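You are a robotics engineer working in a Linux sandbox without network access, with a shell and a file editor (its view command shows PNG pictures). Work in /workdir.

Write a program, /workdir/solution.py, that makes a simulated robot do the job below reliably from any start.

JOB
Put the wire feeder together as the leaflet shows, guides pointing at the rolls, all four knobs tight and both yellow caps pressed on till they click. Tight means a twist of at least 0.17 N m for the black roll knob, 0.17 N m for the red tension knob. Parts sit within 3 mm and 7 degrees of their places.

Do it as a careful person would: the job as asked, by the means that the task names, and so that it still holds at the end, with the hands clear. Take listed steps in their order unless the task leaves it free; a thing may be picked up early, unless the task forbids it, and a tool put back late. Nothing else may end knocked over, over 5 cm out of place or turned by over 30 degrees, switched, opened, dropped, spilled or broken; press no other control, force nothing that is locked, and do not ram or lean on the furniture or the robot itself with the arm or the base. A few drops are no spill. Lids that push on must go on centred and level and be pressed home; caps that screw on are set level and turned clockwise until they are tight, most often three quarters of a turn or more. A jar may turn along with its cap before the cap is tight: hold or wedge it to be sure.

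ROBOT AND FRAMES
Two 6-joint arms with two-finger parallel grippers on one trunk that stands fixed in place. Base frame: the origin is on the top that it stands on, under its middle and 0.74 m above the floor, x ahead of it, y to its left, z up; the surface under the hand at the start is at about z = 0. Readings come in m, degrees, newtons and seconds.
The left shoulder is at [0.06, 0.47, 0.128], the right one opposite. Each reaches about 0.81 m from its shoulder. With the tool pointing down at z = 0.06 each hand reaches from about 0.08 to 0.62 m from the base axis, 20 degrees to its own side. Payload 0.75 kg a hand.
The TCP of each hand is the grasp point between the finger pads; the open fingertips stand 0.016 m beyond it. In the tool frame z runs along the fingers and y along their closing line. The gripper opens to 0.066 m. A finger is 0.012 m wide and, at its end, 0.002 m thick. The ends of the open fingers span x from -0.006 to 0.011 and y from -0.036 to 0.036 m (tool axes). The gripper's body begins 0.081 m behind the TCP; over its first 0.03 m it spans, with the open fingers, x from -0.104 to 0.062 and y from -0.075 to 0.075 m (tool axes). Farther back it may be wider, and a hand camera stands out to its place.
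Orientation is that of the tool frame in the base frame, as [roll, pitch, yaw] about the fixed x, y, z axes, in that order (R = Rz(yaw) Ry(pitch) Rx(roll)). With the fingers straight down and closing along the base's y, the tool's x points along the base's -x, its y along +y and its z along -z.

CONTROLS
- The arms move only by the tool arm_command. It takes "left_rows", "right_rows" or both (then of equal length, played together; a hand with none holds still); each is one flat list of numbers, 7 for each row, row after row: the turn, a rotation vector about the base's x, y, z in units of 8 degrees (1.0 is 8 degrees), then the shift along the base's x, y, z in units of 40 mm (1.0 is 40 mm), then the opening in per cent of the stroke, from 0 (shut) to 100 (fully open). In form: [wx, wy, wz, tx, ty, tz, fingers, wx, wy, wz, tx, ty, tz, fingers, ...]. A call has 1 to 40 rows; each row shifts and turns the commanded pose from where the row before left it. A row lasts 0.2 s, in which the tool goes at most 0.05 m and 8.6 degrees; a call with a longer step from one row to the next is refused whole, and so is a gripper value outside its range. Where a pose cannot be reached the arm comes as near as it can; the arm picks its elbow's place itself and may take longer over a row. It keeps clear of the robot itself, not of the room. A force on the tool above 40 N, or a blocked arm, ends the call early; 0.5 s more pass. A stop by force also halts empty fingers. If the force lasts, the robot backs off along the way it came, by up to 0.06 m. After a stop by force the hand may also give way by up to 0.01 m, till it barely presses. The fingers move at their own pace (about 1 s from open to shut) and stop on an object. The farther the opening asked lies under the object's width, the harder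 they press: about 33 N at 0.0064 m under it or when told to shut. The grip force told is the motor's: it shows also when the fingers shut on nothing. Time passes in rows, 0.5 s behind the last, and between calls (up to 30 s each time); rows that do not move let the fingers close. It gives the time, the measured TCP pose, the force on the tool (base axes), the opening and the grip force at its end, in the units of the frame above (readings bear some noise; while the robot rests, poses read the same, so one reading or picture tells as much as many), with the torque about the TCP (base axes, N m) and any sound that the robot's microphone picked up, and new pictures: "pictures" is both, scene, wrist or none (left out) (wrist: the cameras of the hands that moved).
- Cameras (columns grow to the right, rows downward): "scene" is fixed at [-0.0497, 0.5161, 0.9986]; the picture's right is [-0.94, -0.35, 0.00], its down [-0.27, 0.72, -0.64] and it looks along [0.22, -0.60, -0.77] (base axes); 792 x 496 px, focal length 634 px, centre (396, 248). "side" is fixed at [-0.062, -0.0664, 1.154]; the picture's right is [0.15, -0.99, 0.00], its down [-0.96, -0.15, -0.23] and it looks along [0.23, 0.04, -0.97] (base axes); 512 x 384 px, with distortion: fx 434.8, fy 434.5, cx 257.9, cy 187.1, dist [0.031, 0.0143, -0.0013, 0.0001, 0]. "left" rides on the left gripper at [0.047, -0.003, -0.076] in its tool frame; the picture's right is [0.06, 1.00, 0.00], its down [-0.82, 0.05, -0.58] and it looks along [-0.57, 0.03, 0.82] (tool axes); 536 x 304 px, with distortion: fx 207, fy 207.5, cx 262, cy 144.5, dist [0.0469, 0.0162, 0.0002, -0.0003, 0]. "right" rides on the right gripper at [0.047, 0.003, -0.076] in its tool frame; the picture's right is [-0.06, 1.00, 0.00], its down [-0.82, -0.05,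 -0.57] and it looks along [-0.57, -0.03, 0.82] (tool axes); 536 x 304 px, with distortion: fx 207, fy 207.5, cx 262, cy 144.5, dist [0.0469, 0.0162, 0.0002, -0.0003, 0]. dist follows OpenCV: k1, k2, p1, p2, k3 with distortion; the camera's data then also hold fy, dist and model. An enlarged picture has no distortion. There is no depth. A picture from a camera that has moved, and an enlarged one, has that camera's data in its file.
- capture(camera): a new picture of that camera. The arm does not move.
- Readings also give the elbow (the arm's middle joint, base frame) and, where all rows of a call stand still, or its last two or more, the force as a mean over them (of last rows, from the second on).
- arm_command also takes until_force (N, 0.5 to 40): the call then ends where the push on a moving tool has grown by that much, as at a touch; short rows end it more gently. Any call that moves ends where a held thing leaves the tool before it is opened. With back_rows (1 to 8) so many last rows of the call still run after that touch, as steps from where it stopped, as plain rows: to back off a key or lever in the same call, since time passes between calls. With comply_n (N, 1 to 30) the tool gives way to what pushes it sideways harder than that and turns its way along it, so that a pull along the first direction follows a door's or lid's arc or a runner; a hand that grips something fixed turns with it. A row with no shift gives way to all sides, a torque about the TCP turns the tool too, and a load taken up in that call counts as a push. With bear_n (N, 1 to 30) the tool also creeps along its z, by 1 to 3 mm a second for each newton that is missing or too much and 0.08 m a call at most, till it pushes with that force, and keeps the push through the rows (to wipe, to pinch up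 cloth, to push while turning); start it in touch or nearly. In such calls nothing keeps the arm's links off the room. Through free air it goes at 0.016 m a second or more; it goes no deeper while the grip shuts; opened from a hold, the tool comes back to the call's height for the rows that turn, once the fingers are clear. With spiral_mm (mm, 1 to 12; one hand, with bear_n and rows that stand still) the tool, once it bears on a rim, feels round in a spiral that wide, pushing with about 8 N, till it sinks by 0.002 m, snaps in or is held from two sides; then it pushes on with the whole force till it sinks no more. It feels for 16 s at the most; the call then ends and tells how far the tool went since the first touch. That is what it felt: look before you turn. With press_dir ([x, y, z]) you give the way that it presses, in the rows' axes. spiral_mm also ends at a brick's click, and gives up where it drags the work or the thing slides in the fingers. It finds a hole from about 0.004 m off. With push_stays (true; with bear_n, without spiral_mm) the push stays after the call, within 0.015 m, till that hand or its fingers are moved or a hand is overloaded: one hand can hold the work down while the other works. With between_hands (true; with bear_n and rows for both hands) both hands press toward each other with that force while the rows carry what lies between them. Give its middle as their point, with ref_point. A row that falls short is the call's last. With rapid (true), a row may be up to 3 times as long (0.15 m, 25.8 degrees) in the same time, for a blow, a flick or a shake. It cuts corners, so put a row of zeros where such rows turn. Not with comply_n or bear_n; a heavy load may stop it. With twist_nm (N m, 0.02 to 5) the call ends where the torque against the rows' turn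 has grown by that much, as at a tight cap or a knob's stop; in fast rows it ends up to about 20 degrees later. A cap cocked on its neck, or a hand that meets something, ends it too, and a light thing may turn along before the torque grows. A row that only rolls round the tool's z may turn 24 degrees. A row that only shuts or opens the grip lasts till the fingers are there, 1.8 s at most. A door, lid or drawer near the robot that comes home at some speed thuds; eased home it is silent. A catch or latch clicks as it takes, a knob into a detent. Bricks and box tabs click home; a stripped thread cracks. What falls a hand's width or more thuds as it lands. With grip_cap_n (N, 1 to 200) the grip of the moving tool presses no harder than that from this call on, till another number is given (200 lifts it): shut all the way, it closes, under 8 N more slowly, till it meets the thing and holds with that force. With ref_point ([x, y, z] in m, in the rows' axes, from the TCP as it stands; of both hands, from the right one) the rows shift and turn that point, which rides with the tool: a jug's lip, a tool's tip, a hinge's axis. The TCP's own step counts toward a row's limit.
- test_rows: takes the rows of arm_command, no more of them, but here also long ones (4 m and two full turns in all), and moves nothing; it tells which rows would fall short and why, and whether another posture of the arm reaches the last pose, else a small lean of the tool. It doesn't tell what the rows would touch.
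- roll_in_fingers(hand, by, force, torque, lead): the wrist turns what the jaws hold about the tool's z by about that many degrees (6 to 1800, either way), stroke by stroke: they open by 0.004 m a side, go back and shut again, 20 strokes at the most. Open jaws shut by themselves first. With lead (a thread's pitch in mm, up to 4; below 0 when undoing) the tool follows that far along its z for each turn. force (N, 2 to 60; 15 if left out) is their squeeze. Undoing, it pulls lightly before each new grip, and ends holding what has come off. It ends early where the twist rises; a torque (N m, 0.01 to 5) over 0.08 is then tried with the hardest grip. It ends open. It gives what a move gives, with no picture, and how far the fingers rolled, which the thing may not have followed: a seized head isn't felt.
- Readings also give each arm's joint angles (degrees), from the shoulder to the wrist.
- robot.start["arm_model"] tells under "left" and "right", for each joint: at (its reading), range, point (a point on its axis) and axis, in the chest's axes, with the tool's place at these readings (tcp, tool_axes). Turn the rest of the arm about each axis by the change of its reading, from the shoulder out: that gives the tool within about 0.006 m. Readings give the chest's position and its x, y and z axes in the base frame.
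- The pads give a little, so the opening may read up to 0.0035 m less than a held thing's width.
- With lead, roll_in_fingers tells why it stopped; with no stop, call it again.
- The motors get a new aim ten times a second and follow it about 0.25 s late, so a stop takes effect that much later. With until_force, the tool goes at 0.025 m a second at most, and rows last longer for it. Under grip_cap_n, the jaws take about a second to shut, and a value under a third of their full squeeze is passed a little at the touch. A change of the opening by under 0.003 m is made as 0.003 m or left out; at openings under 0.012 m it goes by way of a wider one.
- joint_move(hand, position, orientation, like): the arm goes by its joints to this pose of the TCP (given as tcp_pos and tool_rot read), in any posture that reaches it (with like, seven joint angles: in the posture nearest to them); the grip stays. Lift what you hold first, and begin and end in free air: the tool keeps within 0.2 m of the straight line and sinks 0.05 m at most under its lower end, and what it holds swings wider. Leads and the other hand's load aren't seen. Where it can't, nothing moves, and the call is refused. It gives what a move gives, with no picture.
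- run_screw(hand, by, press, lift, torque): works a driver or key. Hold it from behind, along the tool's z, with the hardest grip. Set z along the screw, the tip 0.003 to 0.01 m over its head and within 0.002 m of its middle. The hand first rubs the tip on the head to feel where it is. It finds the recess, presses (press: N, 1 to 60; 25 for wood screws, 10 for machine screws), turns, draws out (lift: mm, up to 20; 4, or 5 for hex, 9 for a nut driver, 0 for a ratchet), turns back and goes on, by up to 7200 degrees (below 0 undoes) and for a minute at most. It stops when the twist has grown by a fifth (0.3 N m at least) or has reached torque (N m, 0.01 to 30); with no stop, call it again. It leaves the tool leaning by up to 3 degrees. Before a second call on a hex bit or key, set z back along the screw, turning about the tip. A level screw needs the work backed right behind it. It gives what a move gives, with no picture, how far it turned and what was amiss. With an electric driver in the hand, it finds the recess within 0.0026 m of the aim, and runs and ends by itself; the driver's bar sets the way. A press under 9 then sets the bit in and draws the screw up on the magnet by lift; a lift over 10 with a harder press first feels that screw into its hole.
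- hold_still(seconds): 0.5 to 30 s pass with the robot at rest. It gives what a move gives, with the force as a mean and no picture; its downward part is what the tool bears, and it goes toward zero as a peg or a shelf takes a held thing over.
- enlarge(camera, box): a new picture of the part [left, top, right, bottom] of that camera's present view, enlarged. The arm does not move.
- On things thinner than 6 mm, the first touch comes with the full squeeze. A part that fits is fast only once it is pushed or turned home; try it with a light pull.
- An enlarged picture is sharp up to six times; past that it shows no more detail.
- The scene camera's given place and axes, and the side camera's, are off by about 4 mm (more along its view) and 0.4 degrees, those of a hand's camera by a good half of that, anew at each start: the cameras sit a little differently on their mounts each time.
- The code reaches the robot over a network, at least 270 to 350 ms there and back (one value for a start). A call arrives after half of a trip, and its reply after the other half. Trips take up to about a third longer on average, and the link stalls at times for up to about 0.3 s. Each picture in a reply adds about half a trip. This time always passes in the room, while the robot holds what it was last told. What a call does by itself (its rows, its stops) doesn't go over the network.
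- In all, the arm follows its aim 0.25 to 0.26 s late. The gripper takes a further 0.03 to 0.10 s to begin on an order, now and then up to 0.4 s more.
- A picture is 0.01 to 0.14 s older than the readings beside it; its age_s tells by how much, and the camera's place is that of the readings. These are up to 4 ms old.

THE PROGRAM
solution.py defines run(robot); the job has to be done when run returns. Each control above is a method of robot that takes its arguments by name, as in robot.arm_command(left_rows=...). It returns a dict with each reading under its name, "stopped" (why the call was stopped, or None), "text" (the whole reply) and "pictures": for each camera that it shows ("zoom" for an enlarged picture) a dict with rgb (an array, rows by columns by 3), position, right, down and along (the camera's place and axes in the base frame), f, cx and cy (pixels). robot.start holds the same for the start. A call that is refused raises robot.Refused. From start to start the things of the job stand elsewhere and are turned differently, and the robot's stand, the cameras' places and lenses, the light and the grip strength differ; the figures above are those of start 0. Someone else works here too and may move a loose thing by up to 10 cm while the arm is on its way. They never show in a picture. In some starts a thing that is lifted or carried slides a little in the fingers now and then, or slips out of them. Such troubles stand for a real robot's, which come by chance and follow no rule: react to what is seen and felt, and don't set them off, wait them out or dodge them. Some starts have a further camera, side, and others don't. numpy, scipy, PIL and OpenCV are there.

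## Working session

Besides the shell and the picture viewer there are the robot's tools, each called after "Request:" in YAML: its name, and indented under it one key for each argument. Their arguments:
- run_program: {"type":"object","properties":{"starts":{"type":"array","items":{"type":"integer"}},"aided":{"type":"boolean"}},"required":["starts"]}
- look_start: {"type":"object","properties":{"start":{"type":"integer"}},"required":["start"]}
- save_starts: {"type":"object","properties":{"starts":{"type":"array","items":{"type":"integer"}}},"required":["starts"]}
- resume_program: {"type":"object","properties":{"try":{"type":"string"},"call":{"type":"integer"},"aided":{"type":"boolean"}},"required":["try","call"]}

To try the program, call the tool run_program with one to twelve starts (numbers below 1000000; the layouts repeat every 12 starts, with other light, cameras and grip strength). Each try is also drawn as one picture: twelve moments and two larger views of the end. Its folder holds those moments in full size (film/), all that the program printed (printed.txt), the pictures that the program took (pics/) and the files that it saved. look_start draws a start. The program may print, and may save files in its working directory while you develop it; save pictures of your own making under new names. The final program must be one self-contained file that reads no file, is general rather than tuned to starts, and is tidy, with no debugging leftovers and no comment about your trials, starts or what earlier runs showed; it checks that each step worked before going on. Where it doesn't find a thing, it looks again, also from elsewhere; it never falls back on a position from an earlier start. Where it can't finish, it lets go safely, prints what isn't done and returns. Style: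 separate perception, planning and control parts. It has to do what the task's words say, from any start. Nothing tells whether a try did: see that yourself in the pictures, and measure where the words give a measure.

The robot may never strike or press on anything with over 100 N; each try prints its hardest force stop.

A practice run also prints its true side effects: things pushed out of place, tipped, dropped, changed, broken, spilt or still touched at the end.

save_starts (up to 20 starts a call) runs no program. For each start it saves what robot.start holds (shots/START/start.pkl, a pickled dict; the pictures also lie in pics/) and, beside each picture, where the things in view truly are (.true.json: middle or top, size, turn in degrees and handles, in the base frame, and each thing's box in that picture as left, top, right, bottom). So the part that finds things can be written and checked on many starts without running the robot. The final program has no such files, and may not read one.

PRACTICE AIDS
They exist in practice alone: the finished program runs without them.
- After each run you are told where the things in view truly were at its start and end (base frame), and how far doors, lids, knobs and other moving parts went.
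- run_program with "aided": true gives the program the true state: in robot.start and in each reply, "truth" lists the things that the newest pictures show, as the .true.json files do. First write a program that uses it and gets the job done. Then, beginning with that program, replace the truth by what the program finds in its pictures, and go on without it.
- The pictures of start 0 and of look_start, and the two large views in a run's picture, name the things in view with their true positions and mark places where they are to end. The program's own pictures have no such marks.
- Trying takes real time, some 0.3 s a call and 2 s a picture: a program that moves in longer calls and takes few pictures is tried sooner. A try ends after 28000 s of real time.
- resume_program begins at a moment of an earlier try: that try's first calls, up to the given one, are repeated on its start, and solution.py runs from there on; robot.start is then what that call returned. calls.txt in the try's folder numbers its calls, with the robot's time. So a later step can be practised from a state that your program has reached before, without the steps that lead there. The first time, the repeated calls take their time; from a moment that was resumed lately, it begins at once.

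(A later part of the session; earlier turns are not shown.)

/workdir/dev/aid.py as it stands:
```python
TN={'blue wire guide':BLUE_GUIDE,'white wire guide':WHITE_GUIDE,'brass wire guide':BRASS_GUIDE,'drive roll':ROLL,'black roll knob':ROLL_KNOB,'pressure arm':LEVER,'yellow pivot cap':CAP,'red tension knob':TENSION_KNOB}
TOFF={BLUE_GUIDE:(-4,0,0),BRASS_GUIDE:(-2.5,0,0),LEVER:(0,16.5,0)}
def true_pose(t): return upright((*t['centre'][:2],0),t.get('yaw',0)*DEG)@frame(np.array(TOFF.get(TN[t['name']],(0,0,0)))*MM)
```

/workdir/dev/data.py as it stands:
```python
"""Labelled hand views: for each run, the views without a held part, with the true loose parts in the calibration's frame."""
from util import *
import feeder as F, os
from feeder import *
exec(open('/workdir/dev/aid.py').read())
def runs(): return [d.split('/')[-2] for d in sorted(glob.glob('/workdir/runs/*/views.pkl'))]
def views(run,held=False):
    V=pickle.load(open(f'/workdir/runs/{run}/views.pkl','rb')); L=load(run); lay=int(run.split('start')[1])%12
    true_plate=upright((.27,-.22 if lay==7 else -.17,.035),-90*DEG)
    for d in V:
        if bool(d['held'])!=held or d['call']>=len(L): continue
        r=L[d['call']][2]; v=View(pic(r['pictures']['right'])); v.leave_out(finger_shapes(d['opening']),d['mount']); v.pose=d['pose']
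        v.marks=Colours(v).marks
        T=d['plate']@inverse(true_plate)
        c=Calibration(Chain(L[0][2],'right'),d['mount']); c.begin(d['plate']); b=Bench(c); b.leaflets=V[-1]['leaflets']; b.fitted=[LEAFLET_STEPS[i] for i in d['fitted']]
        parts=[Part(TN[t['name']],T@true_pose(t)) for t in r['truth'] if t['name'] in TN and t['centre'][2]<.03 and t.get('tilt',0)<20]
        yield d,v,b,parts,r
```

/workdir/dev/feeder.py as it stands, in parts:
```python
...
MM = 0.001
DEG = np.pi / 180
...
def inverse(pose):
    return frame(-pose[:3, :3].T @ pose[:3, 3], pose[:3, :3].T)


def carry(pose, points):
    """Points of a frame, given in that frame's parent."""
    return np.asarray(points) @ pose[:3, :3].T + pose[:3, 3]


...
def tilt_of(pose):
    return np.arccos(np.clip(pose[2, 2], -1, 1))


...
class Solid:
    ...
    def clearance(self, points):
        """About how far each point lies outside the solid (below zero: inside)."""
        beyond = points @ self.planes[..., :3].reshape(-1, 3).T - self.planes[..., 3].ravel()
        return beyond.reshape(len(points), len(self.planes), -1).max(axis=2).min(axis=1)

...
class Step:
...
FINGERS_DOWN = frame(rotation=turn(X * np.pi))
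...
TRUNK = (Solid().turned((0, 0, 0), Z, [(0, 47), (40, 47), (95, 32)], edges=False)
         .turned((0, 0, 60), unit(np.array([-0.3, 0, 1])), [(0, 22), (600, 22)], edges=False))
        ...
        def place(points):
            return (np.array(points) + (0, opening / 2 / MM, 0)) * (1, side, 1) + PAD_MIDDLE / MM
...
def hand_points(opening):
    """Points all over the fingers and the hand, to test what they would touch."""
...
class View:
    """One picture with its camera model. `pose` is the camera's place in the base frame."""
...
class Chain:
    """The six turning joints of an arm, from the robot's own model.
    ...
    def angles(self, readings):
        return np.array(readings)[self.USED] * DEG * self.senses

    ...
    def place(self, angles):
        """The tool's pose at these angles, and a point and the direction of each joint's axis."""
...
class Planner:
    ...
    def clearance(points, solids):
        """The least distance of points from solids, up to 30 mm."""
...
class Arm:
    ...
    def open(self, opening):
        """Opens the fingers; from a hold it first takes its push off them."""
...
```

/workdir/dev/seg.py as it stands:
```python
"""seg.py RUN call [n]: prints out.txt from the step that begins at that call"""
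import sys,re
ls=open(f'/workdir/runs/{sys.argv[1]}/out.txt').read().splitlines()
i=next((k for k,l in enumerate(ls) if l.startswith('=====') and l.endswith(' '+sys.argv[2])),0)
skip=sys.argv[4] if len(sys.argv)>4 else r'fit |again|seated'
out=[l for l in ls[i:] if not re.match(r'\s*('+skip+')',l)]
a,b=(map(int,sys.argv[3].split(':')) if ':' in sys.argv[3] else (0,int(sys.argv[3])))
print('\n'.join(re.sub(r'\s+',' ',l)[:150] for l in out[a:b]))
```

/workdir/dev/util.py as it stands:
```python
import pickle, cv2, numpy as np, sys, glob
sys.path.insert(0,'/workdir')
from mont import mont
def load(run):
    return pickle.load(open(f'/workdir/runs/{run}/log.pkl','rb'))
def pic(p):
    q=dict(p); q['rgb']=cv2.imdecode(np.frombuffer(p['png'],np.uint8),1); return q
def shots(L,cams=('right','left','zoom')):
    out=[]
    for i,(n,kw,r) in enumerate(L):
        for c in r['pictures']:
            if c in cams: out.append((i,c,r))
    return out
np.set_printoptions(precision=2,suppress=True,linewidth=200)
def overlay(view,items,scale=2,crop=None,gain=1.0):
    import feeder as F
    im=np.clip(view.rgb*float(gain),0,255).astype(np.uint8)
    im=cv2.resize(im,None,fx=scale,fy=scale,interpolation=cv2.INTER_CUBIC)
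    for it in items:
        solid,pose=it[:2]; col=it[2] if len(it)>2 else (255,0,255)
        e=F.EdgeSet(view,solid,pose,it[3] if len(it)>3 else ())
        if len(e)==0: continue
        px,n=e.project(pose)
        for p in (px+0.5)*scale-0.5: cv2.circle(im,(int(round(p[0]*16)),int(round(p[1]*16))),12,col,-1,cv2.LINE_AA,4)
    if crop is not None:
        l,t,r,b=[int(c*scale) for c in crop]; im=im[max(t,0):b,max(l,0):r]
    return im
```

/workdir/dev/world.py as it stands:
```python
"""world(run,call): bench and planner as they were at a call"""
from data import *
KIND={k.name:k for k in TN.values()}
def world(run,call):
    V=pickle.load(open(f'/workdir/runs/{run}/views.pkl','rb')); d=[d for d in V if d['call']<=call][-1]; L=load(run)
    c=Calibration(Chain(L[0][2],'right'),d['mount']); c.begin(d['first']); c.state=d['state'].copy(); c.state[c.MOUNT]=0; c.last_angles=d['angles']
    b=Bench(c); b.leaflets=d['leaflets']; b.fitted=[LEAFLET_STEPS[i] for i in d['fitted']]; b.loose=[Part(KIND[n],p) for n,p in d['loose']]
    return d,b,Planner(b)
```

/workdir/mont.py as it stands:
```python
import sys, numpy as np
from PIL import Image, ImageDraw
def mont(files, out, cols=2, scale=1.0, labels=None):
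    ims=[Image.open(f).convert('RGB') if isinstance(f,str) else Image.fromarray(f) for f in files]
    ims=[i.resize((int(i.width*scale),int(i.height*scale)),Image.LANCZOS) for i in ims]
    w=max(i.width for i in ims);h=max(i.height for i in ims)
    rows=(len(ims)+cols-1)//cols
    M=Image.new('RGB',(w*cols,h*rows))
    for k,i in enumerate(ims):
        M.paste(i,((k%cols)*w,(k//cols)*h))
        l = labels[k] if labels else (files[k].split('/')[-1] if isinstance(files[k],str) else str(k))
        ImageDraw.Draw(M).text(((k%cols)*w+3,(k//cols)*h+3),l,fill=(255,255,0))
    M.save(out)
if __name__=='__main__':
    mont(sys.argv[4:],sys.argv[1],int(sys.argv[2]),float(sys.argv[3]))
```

```bash
cd /workdir/dev; cat show.py; cat > lk.py <<'E'
"""lk.py RUN call call ... : montage of hand pictures with the known solids drawn; prints readings"""
from world import *
run=sys.argv[1]; L=load(run); ims=[]
for c in map(int,sys.argv[2:]):
    d,b,P=world(run,c); r=L[d['call']][2]; side=list(r['pictures'])[0]; v=View(pic(r['pictures'][side])); v.pose=d['pose']
    im=overlay(v,[(p.kind.shape,inverse(v.pose)@p.pose) for p in b.loose]+([(KIND[d['held'][0]].shape,inverse(d['mount'])@d['held'][1],(0,255,0))] if d['held'] else []),1)
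    im=np.uint8(255*(im/255)**0.75); cv2.putText(im,str(d['call']),(3,14),0,.5,(0,255,255)); ims.append(im)
    print(d['call'],d['tool'][:3,3]/MM,d['angles']/DEG)
ims+=[0*ims[0]]*(len(ims)%2)
cv2.imwrite('/workdir/tmp/lk.png',np.vstack([np.hstack(ims[i:i+2]) for i in range(0,len(ims),2)])[...,::-1])
E
cat > rd.py <<'E'
"""rd.py RUN a b [name]: readings"""
from util import *
L=load(sys.argv[1]); np.set_printoptions(precision=1)
for i in range(int(sys.argv[2]),min(len(L),int(sys.argv[3]))):
    n,kw,r=L[i]
    if 'refused' in r: print(i,r['refused']); continue
    s='left' if 'left_rows' in kw or kw.get('camera')=='left' else 'right'
    if n=='capture':
        if len(sys.argv)>4: print(i,'pic',[(t['centre'],t['yaw'],t['tilt']) for t in r.get('truth',[]) if sys.argv[4] in t['name']])
    else: print(i,len(kw[s+'_rows'])//7,np.array(r[s+'_tcp_pos'])*1e3,np.delete(r[s+'_joint angles'],2),r[s+'_ft_force'],r[s+'_grip_width'],(r['stopped'] or '')[:70],r.get('heard') or '')
E
python3 rd.py 014_start27 18 38 blue; python3 lk.py 014_start27 20 22 24 34
```

```text
"""show.py RUN a b : prints calls a..b of a log"""
from util import *
L=load(sys.argv[1]); a,b=int(sys.argv[2]),int(sys.argv[3])
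np.set_printoptions(precision=1)
for i in range(a,min(b+1,len(L))):
    n,kw,r=L[i]
    if 'right_tcp_pos' not in r: print(i,n,kw); continue
    rows=np.reshape(kw.get('right_rows',[0]*7),(-1,7)); s=rows.sum(0)
    print(i,f"t={r['t']}",len(rows),'rows',s[:3]*8,s[3:6]*40,round(rows[-1,6]),{k:v for k,v in kw.items() if k not in('right_rows','press_dir')},'->',np.array(r['right_tcp_pos'])*1000,np.array(r['right_joint angles'])[[0,1,3,4,5,6]],'F',np.array(r['right_ft_force']),'T',r['right_ft_torque'],'w',round(r['right_grip_width']*1000,1),(r['stopped'] or '')[:90],r.get('heard',''))
18 pic [([0.15, -0.065, 0.015], 15.0, 0)]
19 9 [ 338.3 -127.2  206.1] [51.8 17.8 70.2 -1.9 93.9 10.1] [6.1, -9.0, 3.8] 0.0381  
20 pic [([0.15, -0.065, 0.015], 15.0, 0)]
21 14 [ 337.7 -127.   205.7] [51.9 17.5 70.8 -2.  93.3  8.7] [9.3, -6.8, 4.8] 0.0661  
22 pic [([0.15, -0.065, 0.015], 15.0, 0)]
23 8 [ 337.4 -127.1  205.8] [51.9 17.4 70.9 -2.  93.3  8.3] [8.2, -9.2, 1.0] 0.0661  
24 pic [([0.15, -0.065, 0.015], 15.0, 0)]
25 10 [ 337.1 -127.1  206. ] [52.  17.4 70.9 -2.  93.3  8.4] [4.7, -10.3, -0.9] 0.0661  
26 pic [([0.15, -0.065, 0.015], 15.0, 0)]
27 10 [ 336.9 -127.1  206.2] [52.  17.3 70.9 -2.  93.3  8.5] [7.6, -10.4, 0.8] 0.0661  
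28 pic [([0.15, -0.065, 0.015], 15.0, 0)]
29 19 [ 336.8 -127.1  206.3] [52.  17.3 70.9 -2.  93.3  8.5] [6.8, -9.9, 0.9] 0.0661  
30 pic [([0.15, -0.065, 0.015], 15.0, 0)]
31 14 [ 336.7 -127.1  206.4] [52.  17.3 70.9 -1.9 93.3  8.5] [8.0, -9.4, 0.9] 0.0661  
32 pic [([0.15, -0.065, 0.015], 15.0, 0)]
33 25 [ 336.5 -126.9  206.5] [52.  17.3 71.  -1.9 93.3  8.5] [7.3, -9.6, 0.8] 0.0661  
34 pic [([0.15, -0.065, 0.015], 15.0, 0)]
35 14 [ 253.  -175.5  199.7] [ 56.8   0.5  94.9  -0.1  87.1 -33. ] [-1.4, -4.9, -3.1] 0.0661 stopped in row 11 (right hand): the arm was blocked (hand on the other 
36 1 [ 253.3 -174.8  199.5] [ 56.8   0.7  94.7  -0.1  87.2 -32.8] [-2.1, -5.8, -5.8] 0.0661  
37 1 [ 253.4 -174.6  199.7] [ 56.8   0.7  94.6  -0.1  87.3 -32.8] [-2.2, -4.9, -5.1] 0.0661  
20 [ 335.8 -121.6  205.9] [51.8 17.7 70.3 -1.9 93.8 10.1]
22 [ 335.2 -121.3  205.5] [51.9 17.4 70.9 -2.  93.3  8.7]
24 [ 334.9 -121.4  205.6] [51.9 17.3 71.  -2.  93.2  8.3]
34 [ 334.  -121.2  206.2] [52.  17.3 71.  -1.9 93.3  8.5]
```

View /workdir/tmp/lk.png

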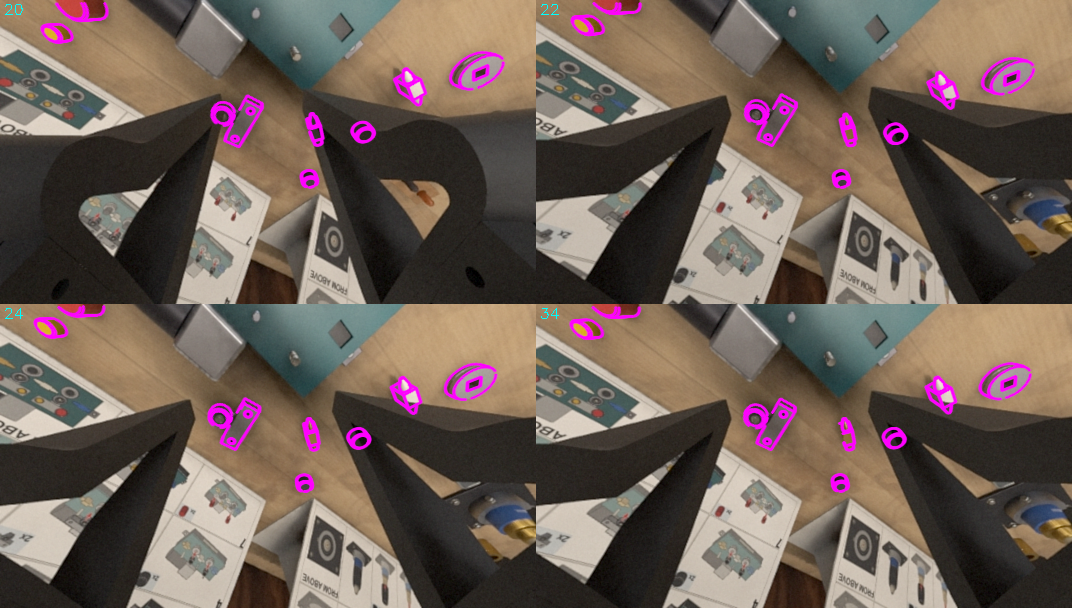

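```bash
cd /workdir/dev; python3 - <<'E'
from util import *
L=load('014_start27')
print(L[0][2]['left_tcp_pos'],L[0][2]['left_joint angles'],L[0][2]['right_tcp_pos'],L[0][2]['right_joint angles'])
for i in (15,17,19,21,35): print(i,L[i][2]['left_tcp_pos'],L[i][2]['left_ft_force'],L[i][2]['right_tcp_pos'])
print(L[19][2]['text'][:1500])
for s in range(32):
    st=pickle.load(open(f'/workdir/shots/{s}/start.pkl','rb')); print(s,st['left_tcp_pos'],st['right_tcp_pos'],end=' | ' if s%2==0 else '\n')
E
python3 show.py 014_start27 17 21
```

```text
[0.2883, 0.0051, 0.2367] [63.8, 46.6, 0.0, 14.3, 0.0, 120.0, 63.5] [0.305, -0.4278, 0.2777] [9.9, -19.8, 0.0, 100.8, -0.1, 99.5, 9.7]
15 [0.2879, 0.0054, 0.2387] [-1.8, 0.7, 0.6] [0.3509, -0.3978, 0.1953]
17 [0.2894, 0.0088, 0.2386] [-3.9, 10.2, 0.2] [0.3378, -0.1273, 0.206]
19 [0.2898, 0.0091, 0.2387] [-2.7, 8.9, -0.8] [0.3383, -0.1272, 0.2061]
21 [0.2873, 0.0081, 0.2384] [-4.0, 8.8, 0.4] [0.3377, -0.127, 0.2057]
35 [0.2167, -0.025, 0.236] [1.2, -3.1, 1.6] [0.253, -0.1755, 0.1997]
t: 44.1
left_tcp_pos: [0.2898, 0.0091, 0.2387]
left_tool_rot: [178.5, -0.5, 179.5]
left_ft_force: [-2.7, 8.9, -0.8]
left_ft_torque: [-0.65, -0.26, -0.14]
left_grip_width: 0.064
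left_grip_force: 0.1
left_joint angles: [63.6, 47.3, 0.0, 12.7, -0.2, 121.6, 62.9]
left_elbow: [0.176, 0.236, 0.288]
right_tcp_pos: [0.3383, -0.1272, 0.2061]
right_tool_rot: [-177.8, -1.5, -138.5]
right_ft_force: [6.1, -9.0, 3.8]
right_ft_torque: [1.31, 0.66, 0.11]
right_grip_width: 0.0381
right_grip_force: 0.0
right_joint angles: [51.8, 17.8, 0.0, 70.2, -1.9, 93.9, 10.1]
right_elbow: [0.1521, -0.353, 0.3948]
right hand out of reach, approached as far as the arm can: row 2 (row 2: the arm would meet the other arm; short by 0.035 m and 4.0 degrees)
right joints allow a turn about the tool's z of: [160.0, -180.0]
chest position: [0.0001, 0.0001, 0.1279]
chest axes: [[1.0, 0.0, 0.0], [0.0, 1.0, 0.0], [0.0, 0.0, 1.0]]
0 [0.396, 0.4699, 0.2685] [0.3101, -0.4148, 0.2746] | 1 [0.3006, 0.4702, 0.3188] [0.3183, -0.4963, 0.3236]
2 [0.3962, 0.4707, 0.2034] [0.286, -0.3878, 0.3492] | 3 [0.3964, 0.4703, 0.2671] [0.3705, -0.393, 0.273]
4 [0.3971, 0.469, 0.2995] [0.3442, -0.3742, 0.3057] | 5 [0.3972, 0.4706, 0.3004] [0.3624, -0.394, 0.3047]
6 [0.3953, 0.4702, 0.2032] [0.2569, -0.3931, 0.3585] | 7 [0.3958, 0.4701, 0.2035] [0.2645, -0.3243, 0.3494]
8 [0.3955, 0.4707, 0.2032] [0.3064, -0.3285, 0.3356] | 9 [0.3009, 0.4703, 0.325] [0.3011, -0.332, 0.3341]
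10 [0.3952, 0.471, 0.2034] [0.2623, -0.3263, 0.3483] | 11 [0.3007, 0.4697, 0.3249] [0.2884, -0.3786, 0.3309]
12 [0.397, 0.4698, 0.3055] [0.3362, -0.3617, 0.3114] | 13 [0.3952, 0.4704, 0.203] [0.2812, -0.3495, 0.3677]
14 [0.3973, 0.4703, 0.2893] [0.2759, -0.4163, 0.2952] | 15 [0.3964, 0.4701, 0.2696] [0.3127, -0.4107, 0.2757]
16 [0.3967, 0.4693, 0.2669] [0.3678, -0.412, 0.2729] | 17 [0.3965, 0.4707, 0.2664] [0.3436, -0.3896, 0.2701]
18 [0.3968, 0.4703, 0.2803] [0.2909, -0.4521, 0.2865] | 19 [0.3971, 0.47, 0.278] [0.2865, -0.3801, 0.2832]
20 [0.3968, 0.4705, 0.2762] [0.3725, -0.3887, 0.28] | 21 [0.3969, 0.4703, 0.2857] [0.284, -0.3424, 0.2904]
22 [0.3003, 0.4707, 0.3125] [0.2829, -0.3085, 0.3165] | 23 [0.3003, 0.4696, 0.3127] [0.2809, -0.3759, 0.3175]
24 [0.3951, 0.47, 0.203] [0.2818, -0.3092, 0.3577] | 25 [0.3966, 0.4702, 0.27] [0.4138, -0.4376, 0.2752]
26 [0.3967, 0.4706, 0.2643] [0.3579, -0.3795, 0.2703] | 27 [0.2883, 0.0051, 0.2367] [0.305, -0.4278, 0.2777]
28 [0.3007, 0.4695, 0.3191] [0.3034, -0.4304, 0.3241] | 29 [0.3956, 0.4707, 0.2034] [0.28, -0.3114, 0.338]
30 [0.3969, 0.4704, 0.2823] [0.3116, -0.349, 0.2886] | 31 [0.3958, 0.4701, 0.2036] [0.249, -0.3711, 0.3639]
17 t=41.2 19 rows [ -0.9   1.5 134.9] [-152.8  408.1   -7. ] 100 {} -> [ 337.8 -127.3  206. ] [51.8 17.7 70.4 -1.9 93.8 10.2] F [  1.4 -18.   -0.8] T [1.47, 0.44, 0.11] w 66.1  
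18 capture {'camera': 'right'}
19 t=44.1 9 rows [  1.7  -1.9 -26.6] [-187.9   58.9 -135.8] 58 {} -> [ 338.3 -127.2  206.1] [51.8 17.8 70.2 -1.9 93.9 10.1] F [ 6.1 -9.   3.8] T [1.31, 0.66, 0.11] w 38.1  
20 capture {'camera': 'right'}
21 t=46.5 14 rows [ 0.2  1.9 90.8] [-171.    38.9  -10.7] 100 {} -> [ 337.7 -127.   205.7] [51.9 17.5 70.8 -2.  93.3  8.7] F [ 9.3 -6.8  4.8] T [1.13, 0.76, 0.06] w 66.1  
```

View /workdir/shots/27/pics/000_scene.png

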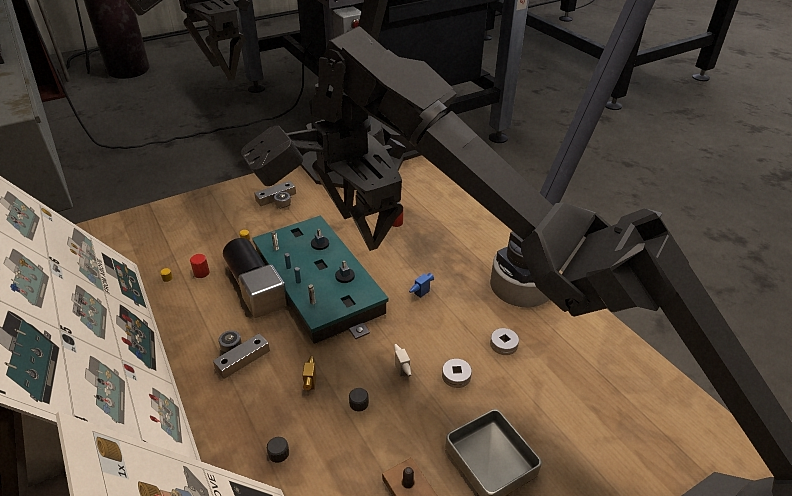

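Request:
save_starts:
  starts: [32,33,34,35,36,37,38,39,40,41,42,43,44,45,46,47,48,49,50,51]

```text
shots/32: start.pkl, pics/000_scene.true.json, pics/000_right.true.json, pics/000_left.true.json, pics/000_side.true.json
shots/33: start.pkl, pics/000_scene.true.json, pics/000_right.true.json, pics/000_left.true.json, pics/000_side.true.json
shots/34: start.pkl, pics/000_scene.true.json, pics/000_right.true.json, pics/000_left.true.json, pics/000_side.true.json
shots/35: start.pkl, pics/000_scene.true.json, pics/000_right.true.json, pics/000_left.true.json, pics/000_side.true.json
shots/36: start.pkl, pics/000_scene.true.json, pics/000_right.true.json, pics/000_left.true.json, pics/000_side.true.json
shots/37: start.pkl, pics/000_scene.true.json, pics/000_right.true.json, pics/000_left.true.json, pics/000_side.true.json
shots/38: start.pkl, pics/000_scene.true.json, pics/000_right.true.json, pics/000_left.true.json, pics/000_side.true.json
shots/39: start.pkl, pics/000_scene.true.json, pics/000_right.true.json, pics/000_left.true.json, pics/000_side.true.json
shots/40: start.pkl, pics/000_scene.true.json, pics/000_right.true.json, pics/000_left.true.json, pics/000_side.true.json
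shots/41: start.pkl, pics/000_scene.true.json, pics/000_right.true.json, pics/000_left.true.json, pics/000_side.true.json
shots/42: start.pkl, pics/000_scene.true.json, pics/000_right.true.json, pics/000_left.true.json, pics/000_side.true.json
shots/43: start.pkl, pics/000_scene.true.json, pics/000_right.true.json, pics/000_left.true.json, pics/000_side.true.json
shots/44: start.pkl, pics/000_scene.true.json, pics/000_right.true.json, pics/000_left.true.json, pics/000_side.true.json
shots/45: start.pkl, pics/000_scene.true.json, pics/000_right.true.json, pics/000_left.true.json, pics/000_side.true.json
shots/46: start.pkl, pics/000_scene.true.json, pics/000_right.true.json, pics/000_left.true.json, pics/000_side.true.json
shots/47: start.pkl, pics/000_scene.true.json, pics/000_right.true.json, pics/000_left.true.json, pics/000_side.true.json
shots/48: start.pkl, pics/000_scene.true.json, pics/000_right.true.json, pics/000_left.true.json, pics/000_side.true.json
shots/49: start.pkl, pics/000_scene.true.json, pics/000_right.true.json, pics/000_left.true.json, pics/000_side.true.json
shots/50: start.pkl, pics/000_scene.true.json, pics/000_right.true.json, pics/000_left.true.json, pics/000_side.true.json
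shots/51: start.pkl, pics/000_scene.true.json, pics/000_right.true.json, pics/000_left.true.json, pics/000_side.true.json
```

Request:
save_starts:
  starts: [52,53,54,55,56,57,58,59,60,61,62,63,64,65,66,67,68,69,70,71]

```text
shots/52: start.pkl, pics/000_scene.true.json, pics/000_right.true.json, pics/000_left.true.json, pics/000_side.true.json
shots/53: start.pkl, pics/000_scene.true.json, pics/000_right.true.json, pics/000_left.true.json, pics/000_side.true.json
shots/54: start.pkl, pics/000_scene.true.json, pics/000_right.true.json, pics/000_left.true.json, pics/000_side.true.json
shots/55: start.pkl, pics/000_scene.true.json, pics/000_right.true.json, pics/000_left.true.json, pics/000_side.true.json
shots/56: start.pkl, pics/000_scene.true.json, pics/000_right.true.json, pics/000_left.true.json, pics/000_side.true.json
shots/57: start.pkl, pics/000_scene.true.json, pics/000_right.true.json, pics/000_left.true.json, pics/000_side.true.json
shots/58: start.pkl, pics/000_scene.true.json, pics/000_right.true.json, pics/000_left.true.json, pics/000_side.true.json
shots/59: start.pkl, pics/000_scene.true.json, pics/000_right.true.json, pics/000_left.true.json, pics/000_side.true.json
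shots/60: start.pkl, pics/000_scene.true.json, pics/000_right.true.json, pics/000_left.true.json, pics/000_side.true.json
shots/61: start.pkl, pics/000_scene.true.json, pics/000_right.true.json, pics/000_left.true.json, pics/000_side.true.json
shots/62: start.pkl, pics/000_scene.true.json, pics/000_right.true.json, pics/000_left.true.json, pics/000_side.true.json
shots/63: start.pkl, pics/000_scene.true.json, pics/000_right.true.json, pics/000_left.true.json, pics/000_side.true.json
shots/64: start.pkl, pics/000_scene.true.json, pics/000_right.true.json, pics/000_left.true.json, pics/000_side.true.json
shots/65: start.pkl, pics/000_scene.true.json, pics/000_right.true.json, pics/000_left.true.json, pics/000_side.true.json
shots/66: start.pkl, pics/000_scene.true.json, pics/000_right.true.json, pics/000_left.true.json, pics/000_side.true.json
shots/67: start.pkl, pics/000_scene.true.json, pics/000_right.true.json, pics/000_left.true.json, pics/000_side.true.json
shots/68: start.pkl, pics/000_scene.true.json, pics/000_right.true.json, pics/000_left.true.json, pics/000_side.true.json
shots/69: start.pkl, pics/000_scene.true.json, pics/000_right.true.json, pics/000_left.true.json, pics/000_side.true.json
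shots/70: start.pkl, pics/000_scene.true.json, pics/000_right.true.json, pics/000_left.true.json, pics/000_side.true.json
shots/71: start.pkl, pics/000_scene.true.json, pics/000_right.true.json, pics/000_left.true.json, pics/000_side.true.json
```

Request:
save_starts:
  starts: [72,73,74,75,76,77,78,79,80,81,82,83,84,85,86,87,88,89,90,91]

```text
shots/72: start.pkl, pics/000_scene.true.json, pics/000_right.true.json, pics/000_left.true.json, pics/000_side.true.json
shots/73: start.pkl, pics/000_scene.true.json, pics/000_right.true.json, pics/000_left.true.json, pics/000_side.true.json
shots/74: start.pkl, pics/000_scene.true.json, pics/000_right.true.json, pics/000_left.true.json, pics/000_side.true.json
shots/75: start.pkl, pics/000_scene.true.json, pics/000_right.true.json, pics/000_left.true.json, pics/000_side.true.json
shots/76: start.pkl, pics/000_scene.true.json, pics/000_right.true.json, pics/000_left.true.json, pics/000_side.true.json
shots/77: start.pkl, pics/000_scene.true.json, pics/000_right.true.json, pics/000_left.true.json, pics/000_side.true.json
shots/78: start.pkl, pics/000_scene.true.json, pics/000_right.true.json, pics/000_left.true.json, pics/000_side.true.json
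shots/79: start.pkl, pics/000_scene.true.json, pics/000_right.true.json, pics/000_left.true.json, pics/000_side.true.json
shots/80: start.pkl, pics/000_scene.true.json, pics/000_right.true.json, pics/000_left.true.json, pics/000_side.true.json
shots/81: start.pkl, pics/000_scene.true.json, pics/000_right.true.json, pics/000_left.true.json, pics/000_side.true.json
shots/82: start.pkl, pics/000_scene.true.json, pics/000_right.true.json, pics/000_left.true.json, pics/000_side.true.json
shots/83: start.pkl, pics/000_scene.true.json, pics/000_right.true.json, pics/000_left.true.json, pics/000_side.true.json
shots/84: start.pkl, pics/000_scene.true.json, pics/000_right.true.json, pics/000_left.true.json, pics/000_side.true.json
shots/85: start.pkl, pics/000_scene.true.json, pics/000_right.true.json, pics/000_left.true.json, pics/000_side.true.json
shots/86: start.pkl, pics/000_scene.true.json, pics/000_right.true.json, pics/000_left.true.json, pics/000_side.true.json
shots/87: start.pkl, pics/000_scene.true.json, pics/000_right.true.json, pics/000_left.true.json, pics/000_side.true.json
shots/88: start.pkl, pics/000_scene.true.json, pics/000_right.true.json, pics/000_left.true.json, pics/000_side.true.json
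shots/89: start.pkl, pics/000_scene.true.json, pics/000_right.true.json, pics/000_left.true.json, pics/000_side.true.json
shots/90: start.pkl, pics/000_scene.true.json, pics/000_right.true.json, pics/000_left.true.json, pics/000_side.true.json
shots/91: start.pkl, pics/000_scene.true.json, pics/000_right.true.json, pics/000_left.true.json, pics/000_side.true.json
```

```bash
cd /workdir/dev; python3 - <<'E'
from util import *
A=[]
for s in range(92):
    st=pickle.load(open(f'/workdir/shots/{s}/start.pkl','rb')); A.append([s,*st['left_tcp_pos'],*st['right_tcp_pos'],*st['pictures']['scene']['position']])
    if st['left_tcp_pos'][1]<.45 or st['right_tcp_pos'][1]>-.3 or abs(abs(st['right_tool_rot'][2])-180)>3: print(s,st['left_tcp_pos'],st['left_joint angles'],st['right_tcp_pos'],st['right_tool_rot'],st['pictures']['scene']['position'])
A=np.array(A); print(A.min(0),A.max(0))
E
cat t4.py; python3 show.py 014_start26 266 280 | cut -c1-230
```

```text
27 [0.2883, 0.0051, 0.2367] [63.8, 46.6, 0.0, 14.3, 0.0, 120.0, 63.5] [0.305, -0.4278, 0.2777] [-179.8, -0.5, -179.9] [0.53 0.5  0.66]
[ 0.    0.29  0.01  0.2   0.25 -0.5   0.24 -0.96 -1.13  0.66] [91.    0.4   0.47  0.33  0.41 -0.3   0.37  0.63  0.58  1.34]
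from util import *
from feeder import *
for s in range(32):
    st=pickle.load(open(f'/workdir/shots/{s}/start.pkl','rb'))
    class R: start=st
    h=Hand(R); views=[h.fixed_views[0],h.view]; p=find_plate(views)
    marks=[Colours(v).marks for v in views]; q=shifted(p,-PLATE_HEIGHT*Z)
    ms=[sum(v.values(m['black']-m['wood'],carry(o,MOTOR_TOP)).sum() for v,m in zip(views,marks)) for o in (q,q@upright((0,.015,0),np.pi))]
    h.calibration.begin(p)
    print(s,len(views),p[:2,3]*1000,round(heading(p[:3,0])/DEG),np.round(ms),[x is not None for x in h.planner.lookouts()].count(True),[h.planner.posture(b) is not None for b in h.planner.bearings()].count(True),min(len(h.planner.inspections(t,h.home)) for t in LEAFLET_STEPS))
266 capture {'camera': 'right'}
267 t=548.8 5 rows [2.6 0.  2.4] [ -2.    0.3 -23.1] 0 {} -> [183.9  30.9  31.8] [ 91.9  58.2  48.2 -45.9 101.8 -56.5] F [-0.9 11.3 -2.1] T [-0.1, -0.08, -0.05] w 23.6  
268 t=550.5 4 rows [ 0.4 -0.  -0.2] [ -1.1   0.  -13.3] 0 {'until_force': 20} -> [183.6  32.1  30.1] [ 91.9  57.9  48.9 -45.8 100.8 -55.7] F [-0.6  8.5  5.9] T [0.24, 0.83, 0.04] w 23.6  
269 t=552.1 4 rows [-0.2 -0.1 -0.4] [ -0.8  -0.  -10.1] 0 {'until_force': 20} -> [183.8  32.1  29.7] [ 91.9  57.8  49.  -45.6 100.6 -55.7] F [ 0.8 -6.1 10.6] T [0.45, 1.25, 0.5] w 23.6  
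270 t=554.2 6 rows [ 1.2 -0.2  0. ] [ 0.4  2.6 63.7] 0 {} -> [180.4  34.   68. ] [ 92.2  56.   45.2 -46.4 105.3 -59.2] F [ 0.3  0.8 -3.2] T [0.08, 0.11, 0.04] w 23.6  
271 capture {'camera': 'right'}
272 t=559.6 17 rows [-3.5 -2.6 60.8] [  1.7 -16.2 -19. ] 0 {} -> [181.9  20.7  71.1] [ 91.   22.  107.4 -73.8  42.9 -64. ] F [-0.2  1.6  2. ] T [-0.05, -0.05, -0.12] w 23.6  
273 capture {'camera': 'right'}
274 t=562.5 6 rows [-0.  -1.8  0.7] [ -1.9  -1.8 -32. ] 0 {} -> [183.   17.6  38.4] [ 91.4  26.2 109.4 -81.8  42.8 -54.9] F [-0.7  0.8  1.5] T [-0.02, -0.02, -0.14] w 23.6  
275 t=564.5 6 rows [-0.   0.1  0.2] [ -2.3   1.2 -14.4] 0 {'until_force': 20} -> [179.3  20.   31.2] [ 91.8  27.4 109.4 -83.7  42.8 -53.7] F [-0.1 -6.8 16.4] T [-1.55, 1.77, 0.18] w 23.6  
276 t=565.6 6 rows [ 1.9 -0.4 -0.1] [ 0.9  5.8 65.4] 0 {} -> [179.4  20.   31.3] [ 91.9  27.4 109.4 -83.7  42.9 -53.7] F [-0.2 -5.1  5.9] T [-0.48, 0.53, 0.33] w 23.6  
277 t=566.9 2 rows [0. 0. 0.] [0. 0. 0.] 0 {'grip_cap_n': 200} -> [179.4  20.   31.4] [ 91.9  27.4 109.4 -83.7  42.9 -53.7] F [-0.1 -4.6  7.3] T [-0.69, 0.79, 0.43] w 23.6  
278 t=567.9 6 rows [ 1.  -0.2 -0. ] [ 0.5  3.  58. ] 0 {} -> [179.4  20.1  31.4] [ 91.9  27.4 109.3 -83.7  42.9 -53.7] F [ 0.  -5.5  7.3] T [-0.7, 0.84, 0.47] w 23.6  
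279 t=569.1 2 rows [0. 0. 0.] [0. 0. 0.] 0 {'grip_cap_n': 200} -> [179.4  20.2  31.4] [ 91.9  27.4 109.3 -83.7  42.9 -53.8] F [ 0.5 -6.3  7.4] T [-0.71, 0.82, 0.47] w 23.6  
280 t=570.2 6 rows [ 1.  -0.2 -0. ] [ 0.5  3.  58. ] 0 {} -> [179.3  20.2  31.4] [ 91.9  27.5 109.3 -83.7  42.9 -53.8] F [ 0.  -6.3  7.6] T [-0.76, 0.84, 0.46] w 23.6  
```

```bash
cd /workdir/dev; python3 seg.py 014_start26 256 40 | cut -c1-170; python3 - <<'E'
from world import *
for c in (258,263,266,273):
    d,b,P=world('014_start26',c); pts=carry(d['tool'],hand_points(.025)); i=pts[:,2].argsort()
    print(d['call'],180-tilt_of(d['tool'])/DEG,d['tool'][:3,3]/MM,d['tool'][2,:3]*100, d['held'] and tilt_of(FINGERS_DOWN@d['held'][1])/DEG, (pts[-25:,2].min()-d['tool'][2,3])/MM)
E
python3 lk.py 014_start26 258 264 266 273
```

```text
===== black roll knob (outlet side) call 256
 grasp [233. -24.8 22.8] lean 34 q [ 79.3 42.7 61.1 -25.9 96. 113.9] open 32.0 cost 12.52
 t=532.5 miss [-1.1 0.2 -0.2] [ 0.1 -2.8 -7.3] F [ 1.3 9.7 -1. ]
 t=534.6 miss [0.6 0.2 0. ] [-0.4 -0.1 4.6] F [0.4 3.8 0. ]
 t=536.0 miss [ 0.4 0. -0.1] [-1. -0.2 3. ] F [-1.4 -4. 1.5]
 width 23.599999999999998 27.0
 t=539.3 miss [-0.6 0.2 0.3] [ 1.3 3.7 -3.9] F [ 1.1 1.7 -3.3]
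 held 0.58 161 [-0.6 3.7 -0. ] [ 0.2 0.1 -0.3]
 set down at [195. 20. 0.] 0.0
 held 0.67 160 [-0.8 0.2 -0. ] [-0.1 0.2 0.9]
 t=548.8 miss [-0.9 0.1 0.2] [ 1. -1. -6.5] F [-0.9 11.3 -2.1]
 t=550.5 miss [-0. 0.1 0.4] [0.7 0.2 6.7] F [-0.6 8.5 5.9]
 t=552.1 miss [0. 0.3 0.4] [0.9 0.2 6.3] F [ 0.8 -6.1 10.6]
black roll knob (outlet side): something is in the way
 SETBACK at call 269
 t=554.2 miss [ 0. -0.2 -0.7] [ -3.5 2.2 -11.8] F [ 0.3 0.8 -3.2]
 held 0.7 160 [-0.7 0. -0. ] [0. 0.1 0. ]
===== black roll knob (outlet side) call 271
 set down at [195. 20. 0.] 0.0
 held 0.71 161 [-0.6 0.2 -0. ] [ 0.2 0.1 -0. ]
 t=562.5 miss [-0. -0. -0.2] [ 2.3 -1.1 -0.7] F [-0.7 0.8 1.5]
 t=564.5 miss [-0.4 -0.9 1. ] [-1.4 1.3 7.2] F [-0.1 -6.8 16.4]
black roll knob (outlet side): something is in the way
 SETBACK at call 275
 >> None | row 1 (row 1: the arm would meet the robot's body; short by 0.007 m and 1.0 degrees)
black roll knob (outlet side): row 1 (row 1: the arm would meet the robot's body; short by 0.007 m and 1.0 degrees)
 SETBACK at call 277
 >> None | row 1 (row 1: the arm would meet the robot's body; short by 0.008 m and 1.0 degrees)
black roll knob (outlet side): row 1 (row 1: the arm would meet the robot's body; short by 0.008 m and 1.0 degrees)
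 SETBACK at call 279
 >> None | row 1 (row 1: the arm would meet the robot's body; short by 0.008 m and 1.0 degrees)
black roll knob (outlet side): row 1 (row 1: the arm would meet the robot's body; short by 0.008 m and 1.0 degrees)
 SETBACK at call 281
 >> None | row 1 (row 1: the arm would meet the robot's body; short by 0.008 m and 1.0 degrees)
black roll knob (outlet side): row 1 (row 1: the arm would meet the robot's body; short by 0.008 m and 1.0 degrees)
 SETBACK at call 283
 >> None | row 1 (row 1: the arm would meet the robot's body; short by 0.008 m and 1.0 degrees)
black roll knob (outlet side): row 1 (row 1: the arm would meet the robot's body; short by 0.008 m and 1.0 degrees)
 SETBACK at call 285
 >> None | row 1 (row 1: the arm would meet the robot's body; short by 0.009 m and 1.0 degrees)
258 35.04645523409343 [236.2 -23.8  63.2] [-54.4 -18.5 -81.9] None 19.903216774203187
258 35.04645523409343 [236.2 -23.8  63.2] [-54.4 -18.5 -81.9] None 19.903216774203187
266 54.96397289794592 [186.6  25.3  65. ] [ 81.9   1.5 -57.4] 54.17768895201868 -15.851924532198746
273 52.220397562091904 [186.1  15.5  68.1] [ 78.9  -4.4 -61.3] 53.99806543254938 -11.26710843821601
258 [236.2 -23.8  63.2] [ 79.3  44.6  58.6 -26.5  98.1 113.1]
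264 [233.6 -21.3  62.7] [ 79.6  43.6  60.1 -26.2  96.  112.9]
266 [186.6  25.3  65. ] [ 91.4  58.5  41.1 -46.6 108.6 -60.8]
273 [186.1  15.5  68.1] [ 91.   22.1 107.3 -73.6  43.  -64.1]
```

View /workdir/tmp/lk.png

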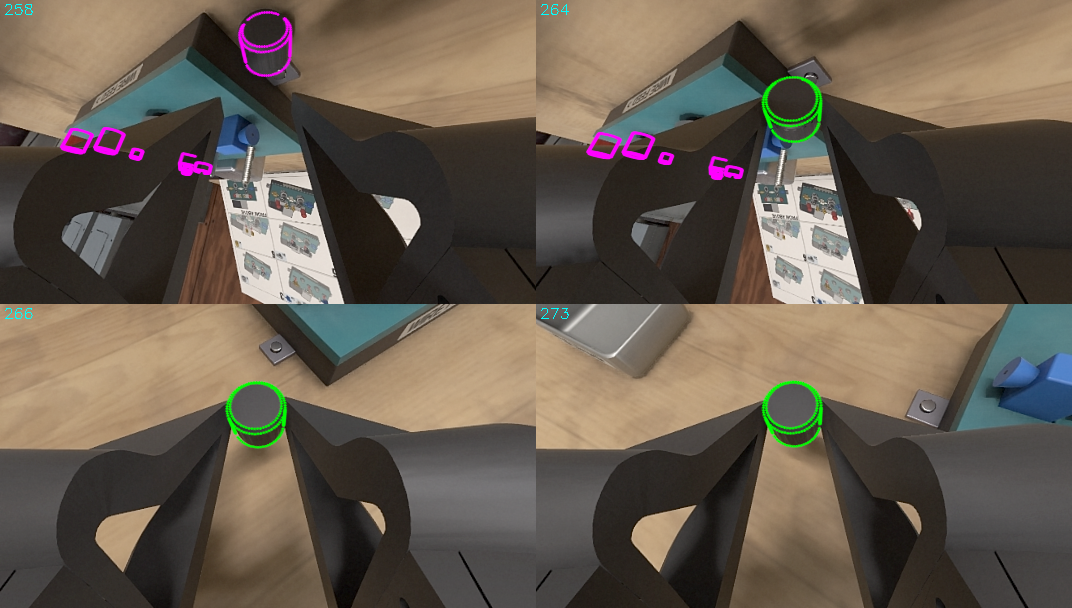

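```bash
cd /workdir/dev; python3 - <<'E'
from data import *
ok=[];bad=[]
for run in runs():
    L=load(run); ch=Chain(L[0][2],'right')
    for i,(n,kw,r) in enumerate(L):
        if 'right_rows' not in kw or 'refused' in r: continue
        q=ch.angles(r['right_joint angles']); T,pts,_=ch.place(q); w=pts[4]
        links=np.concatenate([np.linspace(pts[2],pts[4],8),np.linspace(pts[4],carry(T,(0,0,-.08)),5)])
        e=(round(TRUNK.clearance(w[None])[0]*1e3),round(TRUNK.clearance(links).min()*1e3),round(TRUNK.clearance(carry(T,hand_points(.04))).min()*1e3),run,i,np.round(w*1e3).tolist())
        s=r.get('right hand out of reach, approached as far as the arm can','')
        (bad if 'body' in s else ok).append(e)
for lst in (ok,bad):
    seen=set(); n=0
    for e in sorted(lst):
        if (e[3],e[4]//25) in seen: continue
        seen.add((e[3],e[4]//25)); print(e); n+=1
        if n>12: break
    print()
E
python3 seg.py 014_start25 397 24 | cut -c1-150;  python3 rd.py 014_start25 396 412 yellow | grep pic; python3 lk.py 014_start25 399 401 403 405
```

```text
(46, 46, 7, '014_start30', 133, [-85.0, -59.0, 216.0])
(46, 46, 11, '014_start29', 98, [-39.0, -68.0, 174.0])
(47, 47, 12, '014_start29', 105, [-46.0, -67.0, 169.0])
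(56, 56, 20, '013_start21', 726, [-58.0, -86.0, 81.0])
(62, 58, 16, '012_start9', 197, [54.0, 21.0, 160.0])
(67, 65, 11, '014_start26', 279, [47.0, -74.0, 149.0])
(70, 70, 31, '013_start21', 723, [-50.0, -88.0, 133.0])
(72, 69, 12, '014_start26', 274, [50.0, -74.0, 157.0])
(83, 73, 26, '014_start31', 58, [112.0, -44.0, 123.0])
(91, 66, 27, '011_start2', 217, [55.0, 100.0, 148.0])
(91, 72, 33, '013_start21', 212, [60.0, 91.0, 160.0])
(95, 95, 43, '012_start3', 207, [99.0, -34.0, 187.0])
(98, 73, 14, '013_start12', 348, [-86.0, -117.0, 98.0])

(67, 65, 10, '014_start26', 278, [47.0, -74.0, 149.0])
(97, 74, 14, '013_start12', 335, [-84.0, -118.0, 99.0])
(414, 414, 341, '013_start22', 410, [203.0, -422.0, 267.0])
(416, 416, 346, '012_start10', 438, [202.0, -424.0, 241.0])

===== yellow cap (outlet side) call 397
 search ['yellow cap']
 NEW yellow cap 0.29 1.0 0.74 0.61 [ 343.6 -320.5 8. ] 0
 no fit 0.65 29
 no fit 0.57 35
 no fit 0.89 24
yellow cap (outlet side): the part does not stay where it was seen
 SETBACK at call 411
 t=877.6 miss [ 0.2 0. -0.4] [1. 0.8 1.2] F [ 0.4 0.3 -2.3]
 no fit 0.94 16
===== yellow cap (outlet side) call 415
 no fit 0.94 26
 no fit 0.94 26
yellow cap (outlet side): the part does not stay where it was seen
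 SETBACK at call 427
 t=919.0 miss [-0. -0. 0.3] [ 1. -0.2 -2.1] F [ 0.2 1.6 -3.2]
===== yellow cap (outlet side) call 431
 no fit 0.78 28
 no fit 0.81 31
 no fit 0.93 26
yellow cap (outlet side): the part does not stay where it was seen
 SETBACK at call 443
 t=969.3 miss [ 0.2 0. -0.1] [ 1.5 1. -0.7] F [-0.7 -0.4 -3.3]
===== yellow cap (outlet side) call 447
397 pic [([0.344, -0.321, 0.008], 31.0, 90), ([0.316, -0.151, 0.061], 138.0, 0)]
399 pic [([0.344, -0.321, 0.008], 31.0, 90), ([0.316, -0.151, 0.061], 138.0, 0)]
401 pic [([0.344, -0.321, 0.008], 31.0, 90), ([0.316, -0.151, 0.061], 138.0, 0)]
403 pic [([0.344, -0.321, 0.008], 31.0, 90), ([0.316, -0.151, 0.061], 138.0, 0)]
405 pic [([0.344, -0.321, 0.008], 31.0, 90), ([0.316, -0.151, 0.061], 138.0, 0)]
407 pic [([0.344, -0.321, 0.008], 31.0, 90), ([0.316, -0.151, 0.061], 138.0, 0)]
409 pic [([0.344, -0.321, 0.008], 31.0, 90), ([0.316, -0.151, 0.061], 138.0, 0)]
411 pic [([0.344, -0.321, 0.008], 31.0, 90), ([0.316, -0.151, 0.061], 138.0, 0)]
399 [ 407.2 -268.3  189.3] [  29.6    8.9   86.1    1.7   85.3 -150.4]
401 [ 340.9 -321.3   67. ] [ 21.9  -1.3 124.7  12.7  52.9 -74.4]
403 [ 347.1 -328.7   58.3] [ 19.3   4.3 119.8  13.6  59.6  71.7]
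405 [ 343.8 -320.    61.3] [  20.7    4.8  118.7   13.9   61.4 -106.9]
```

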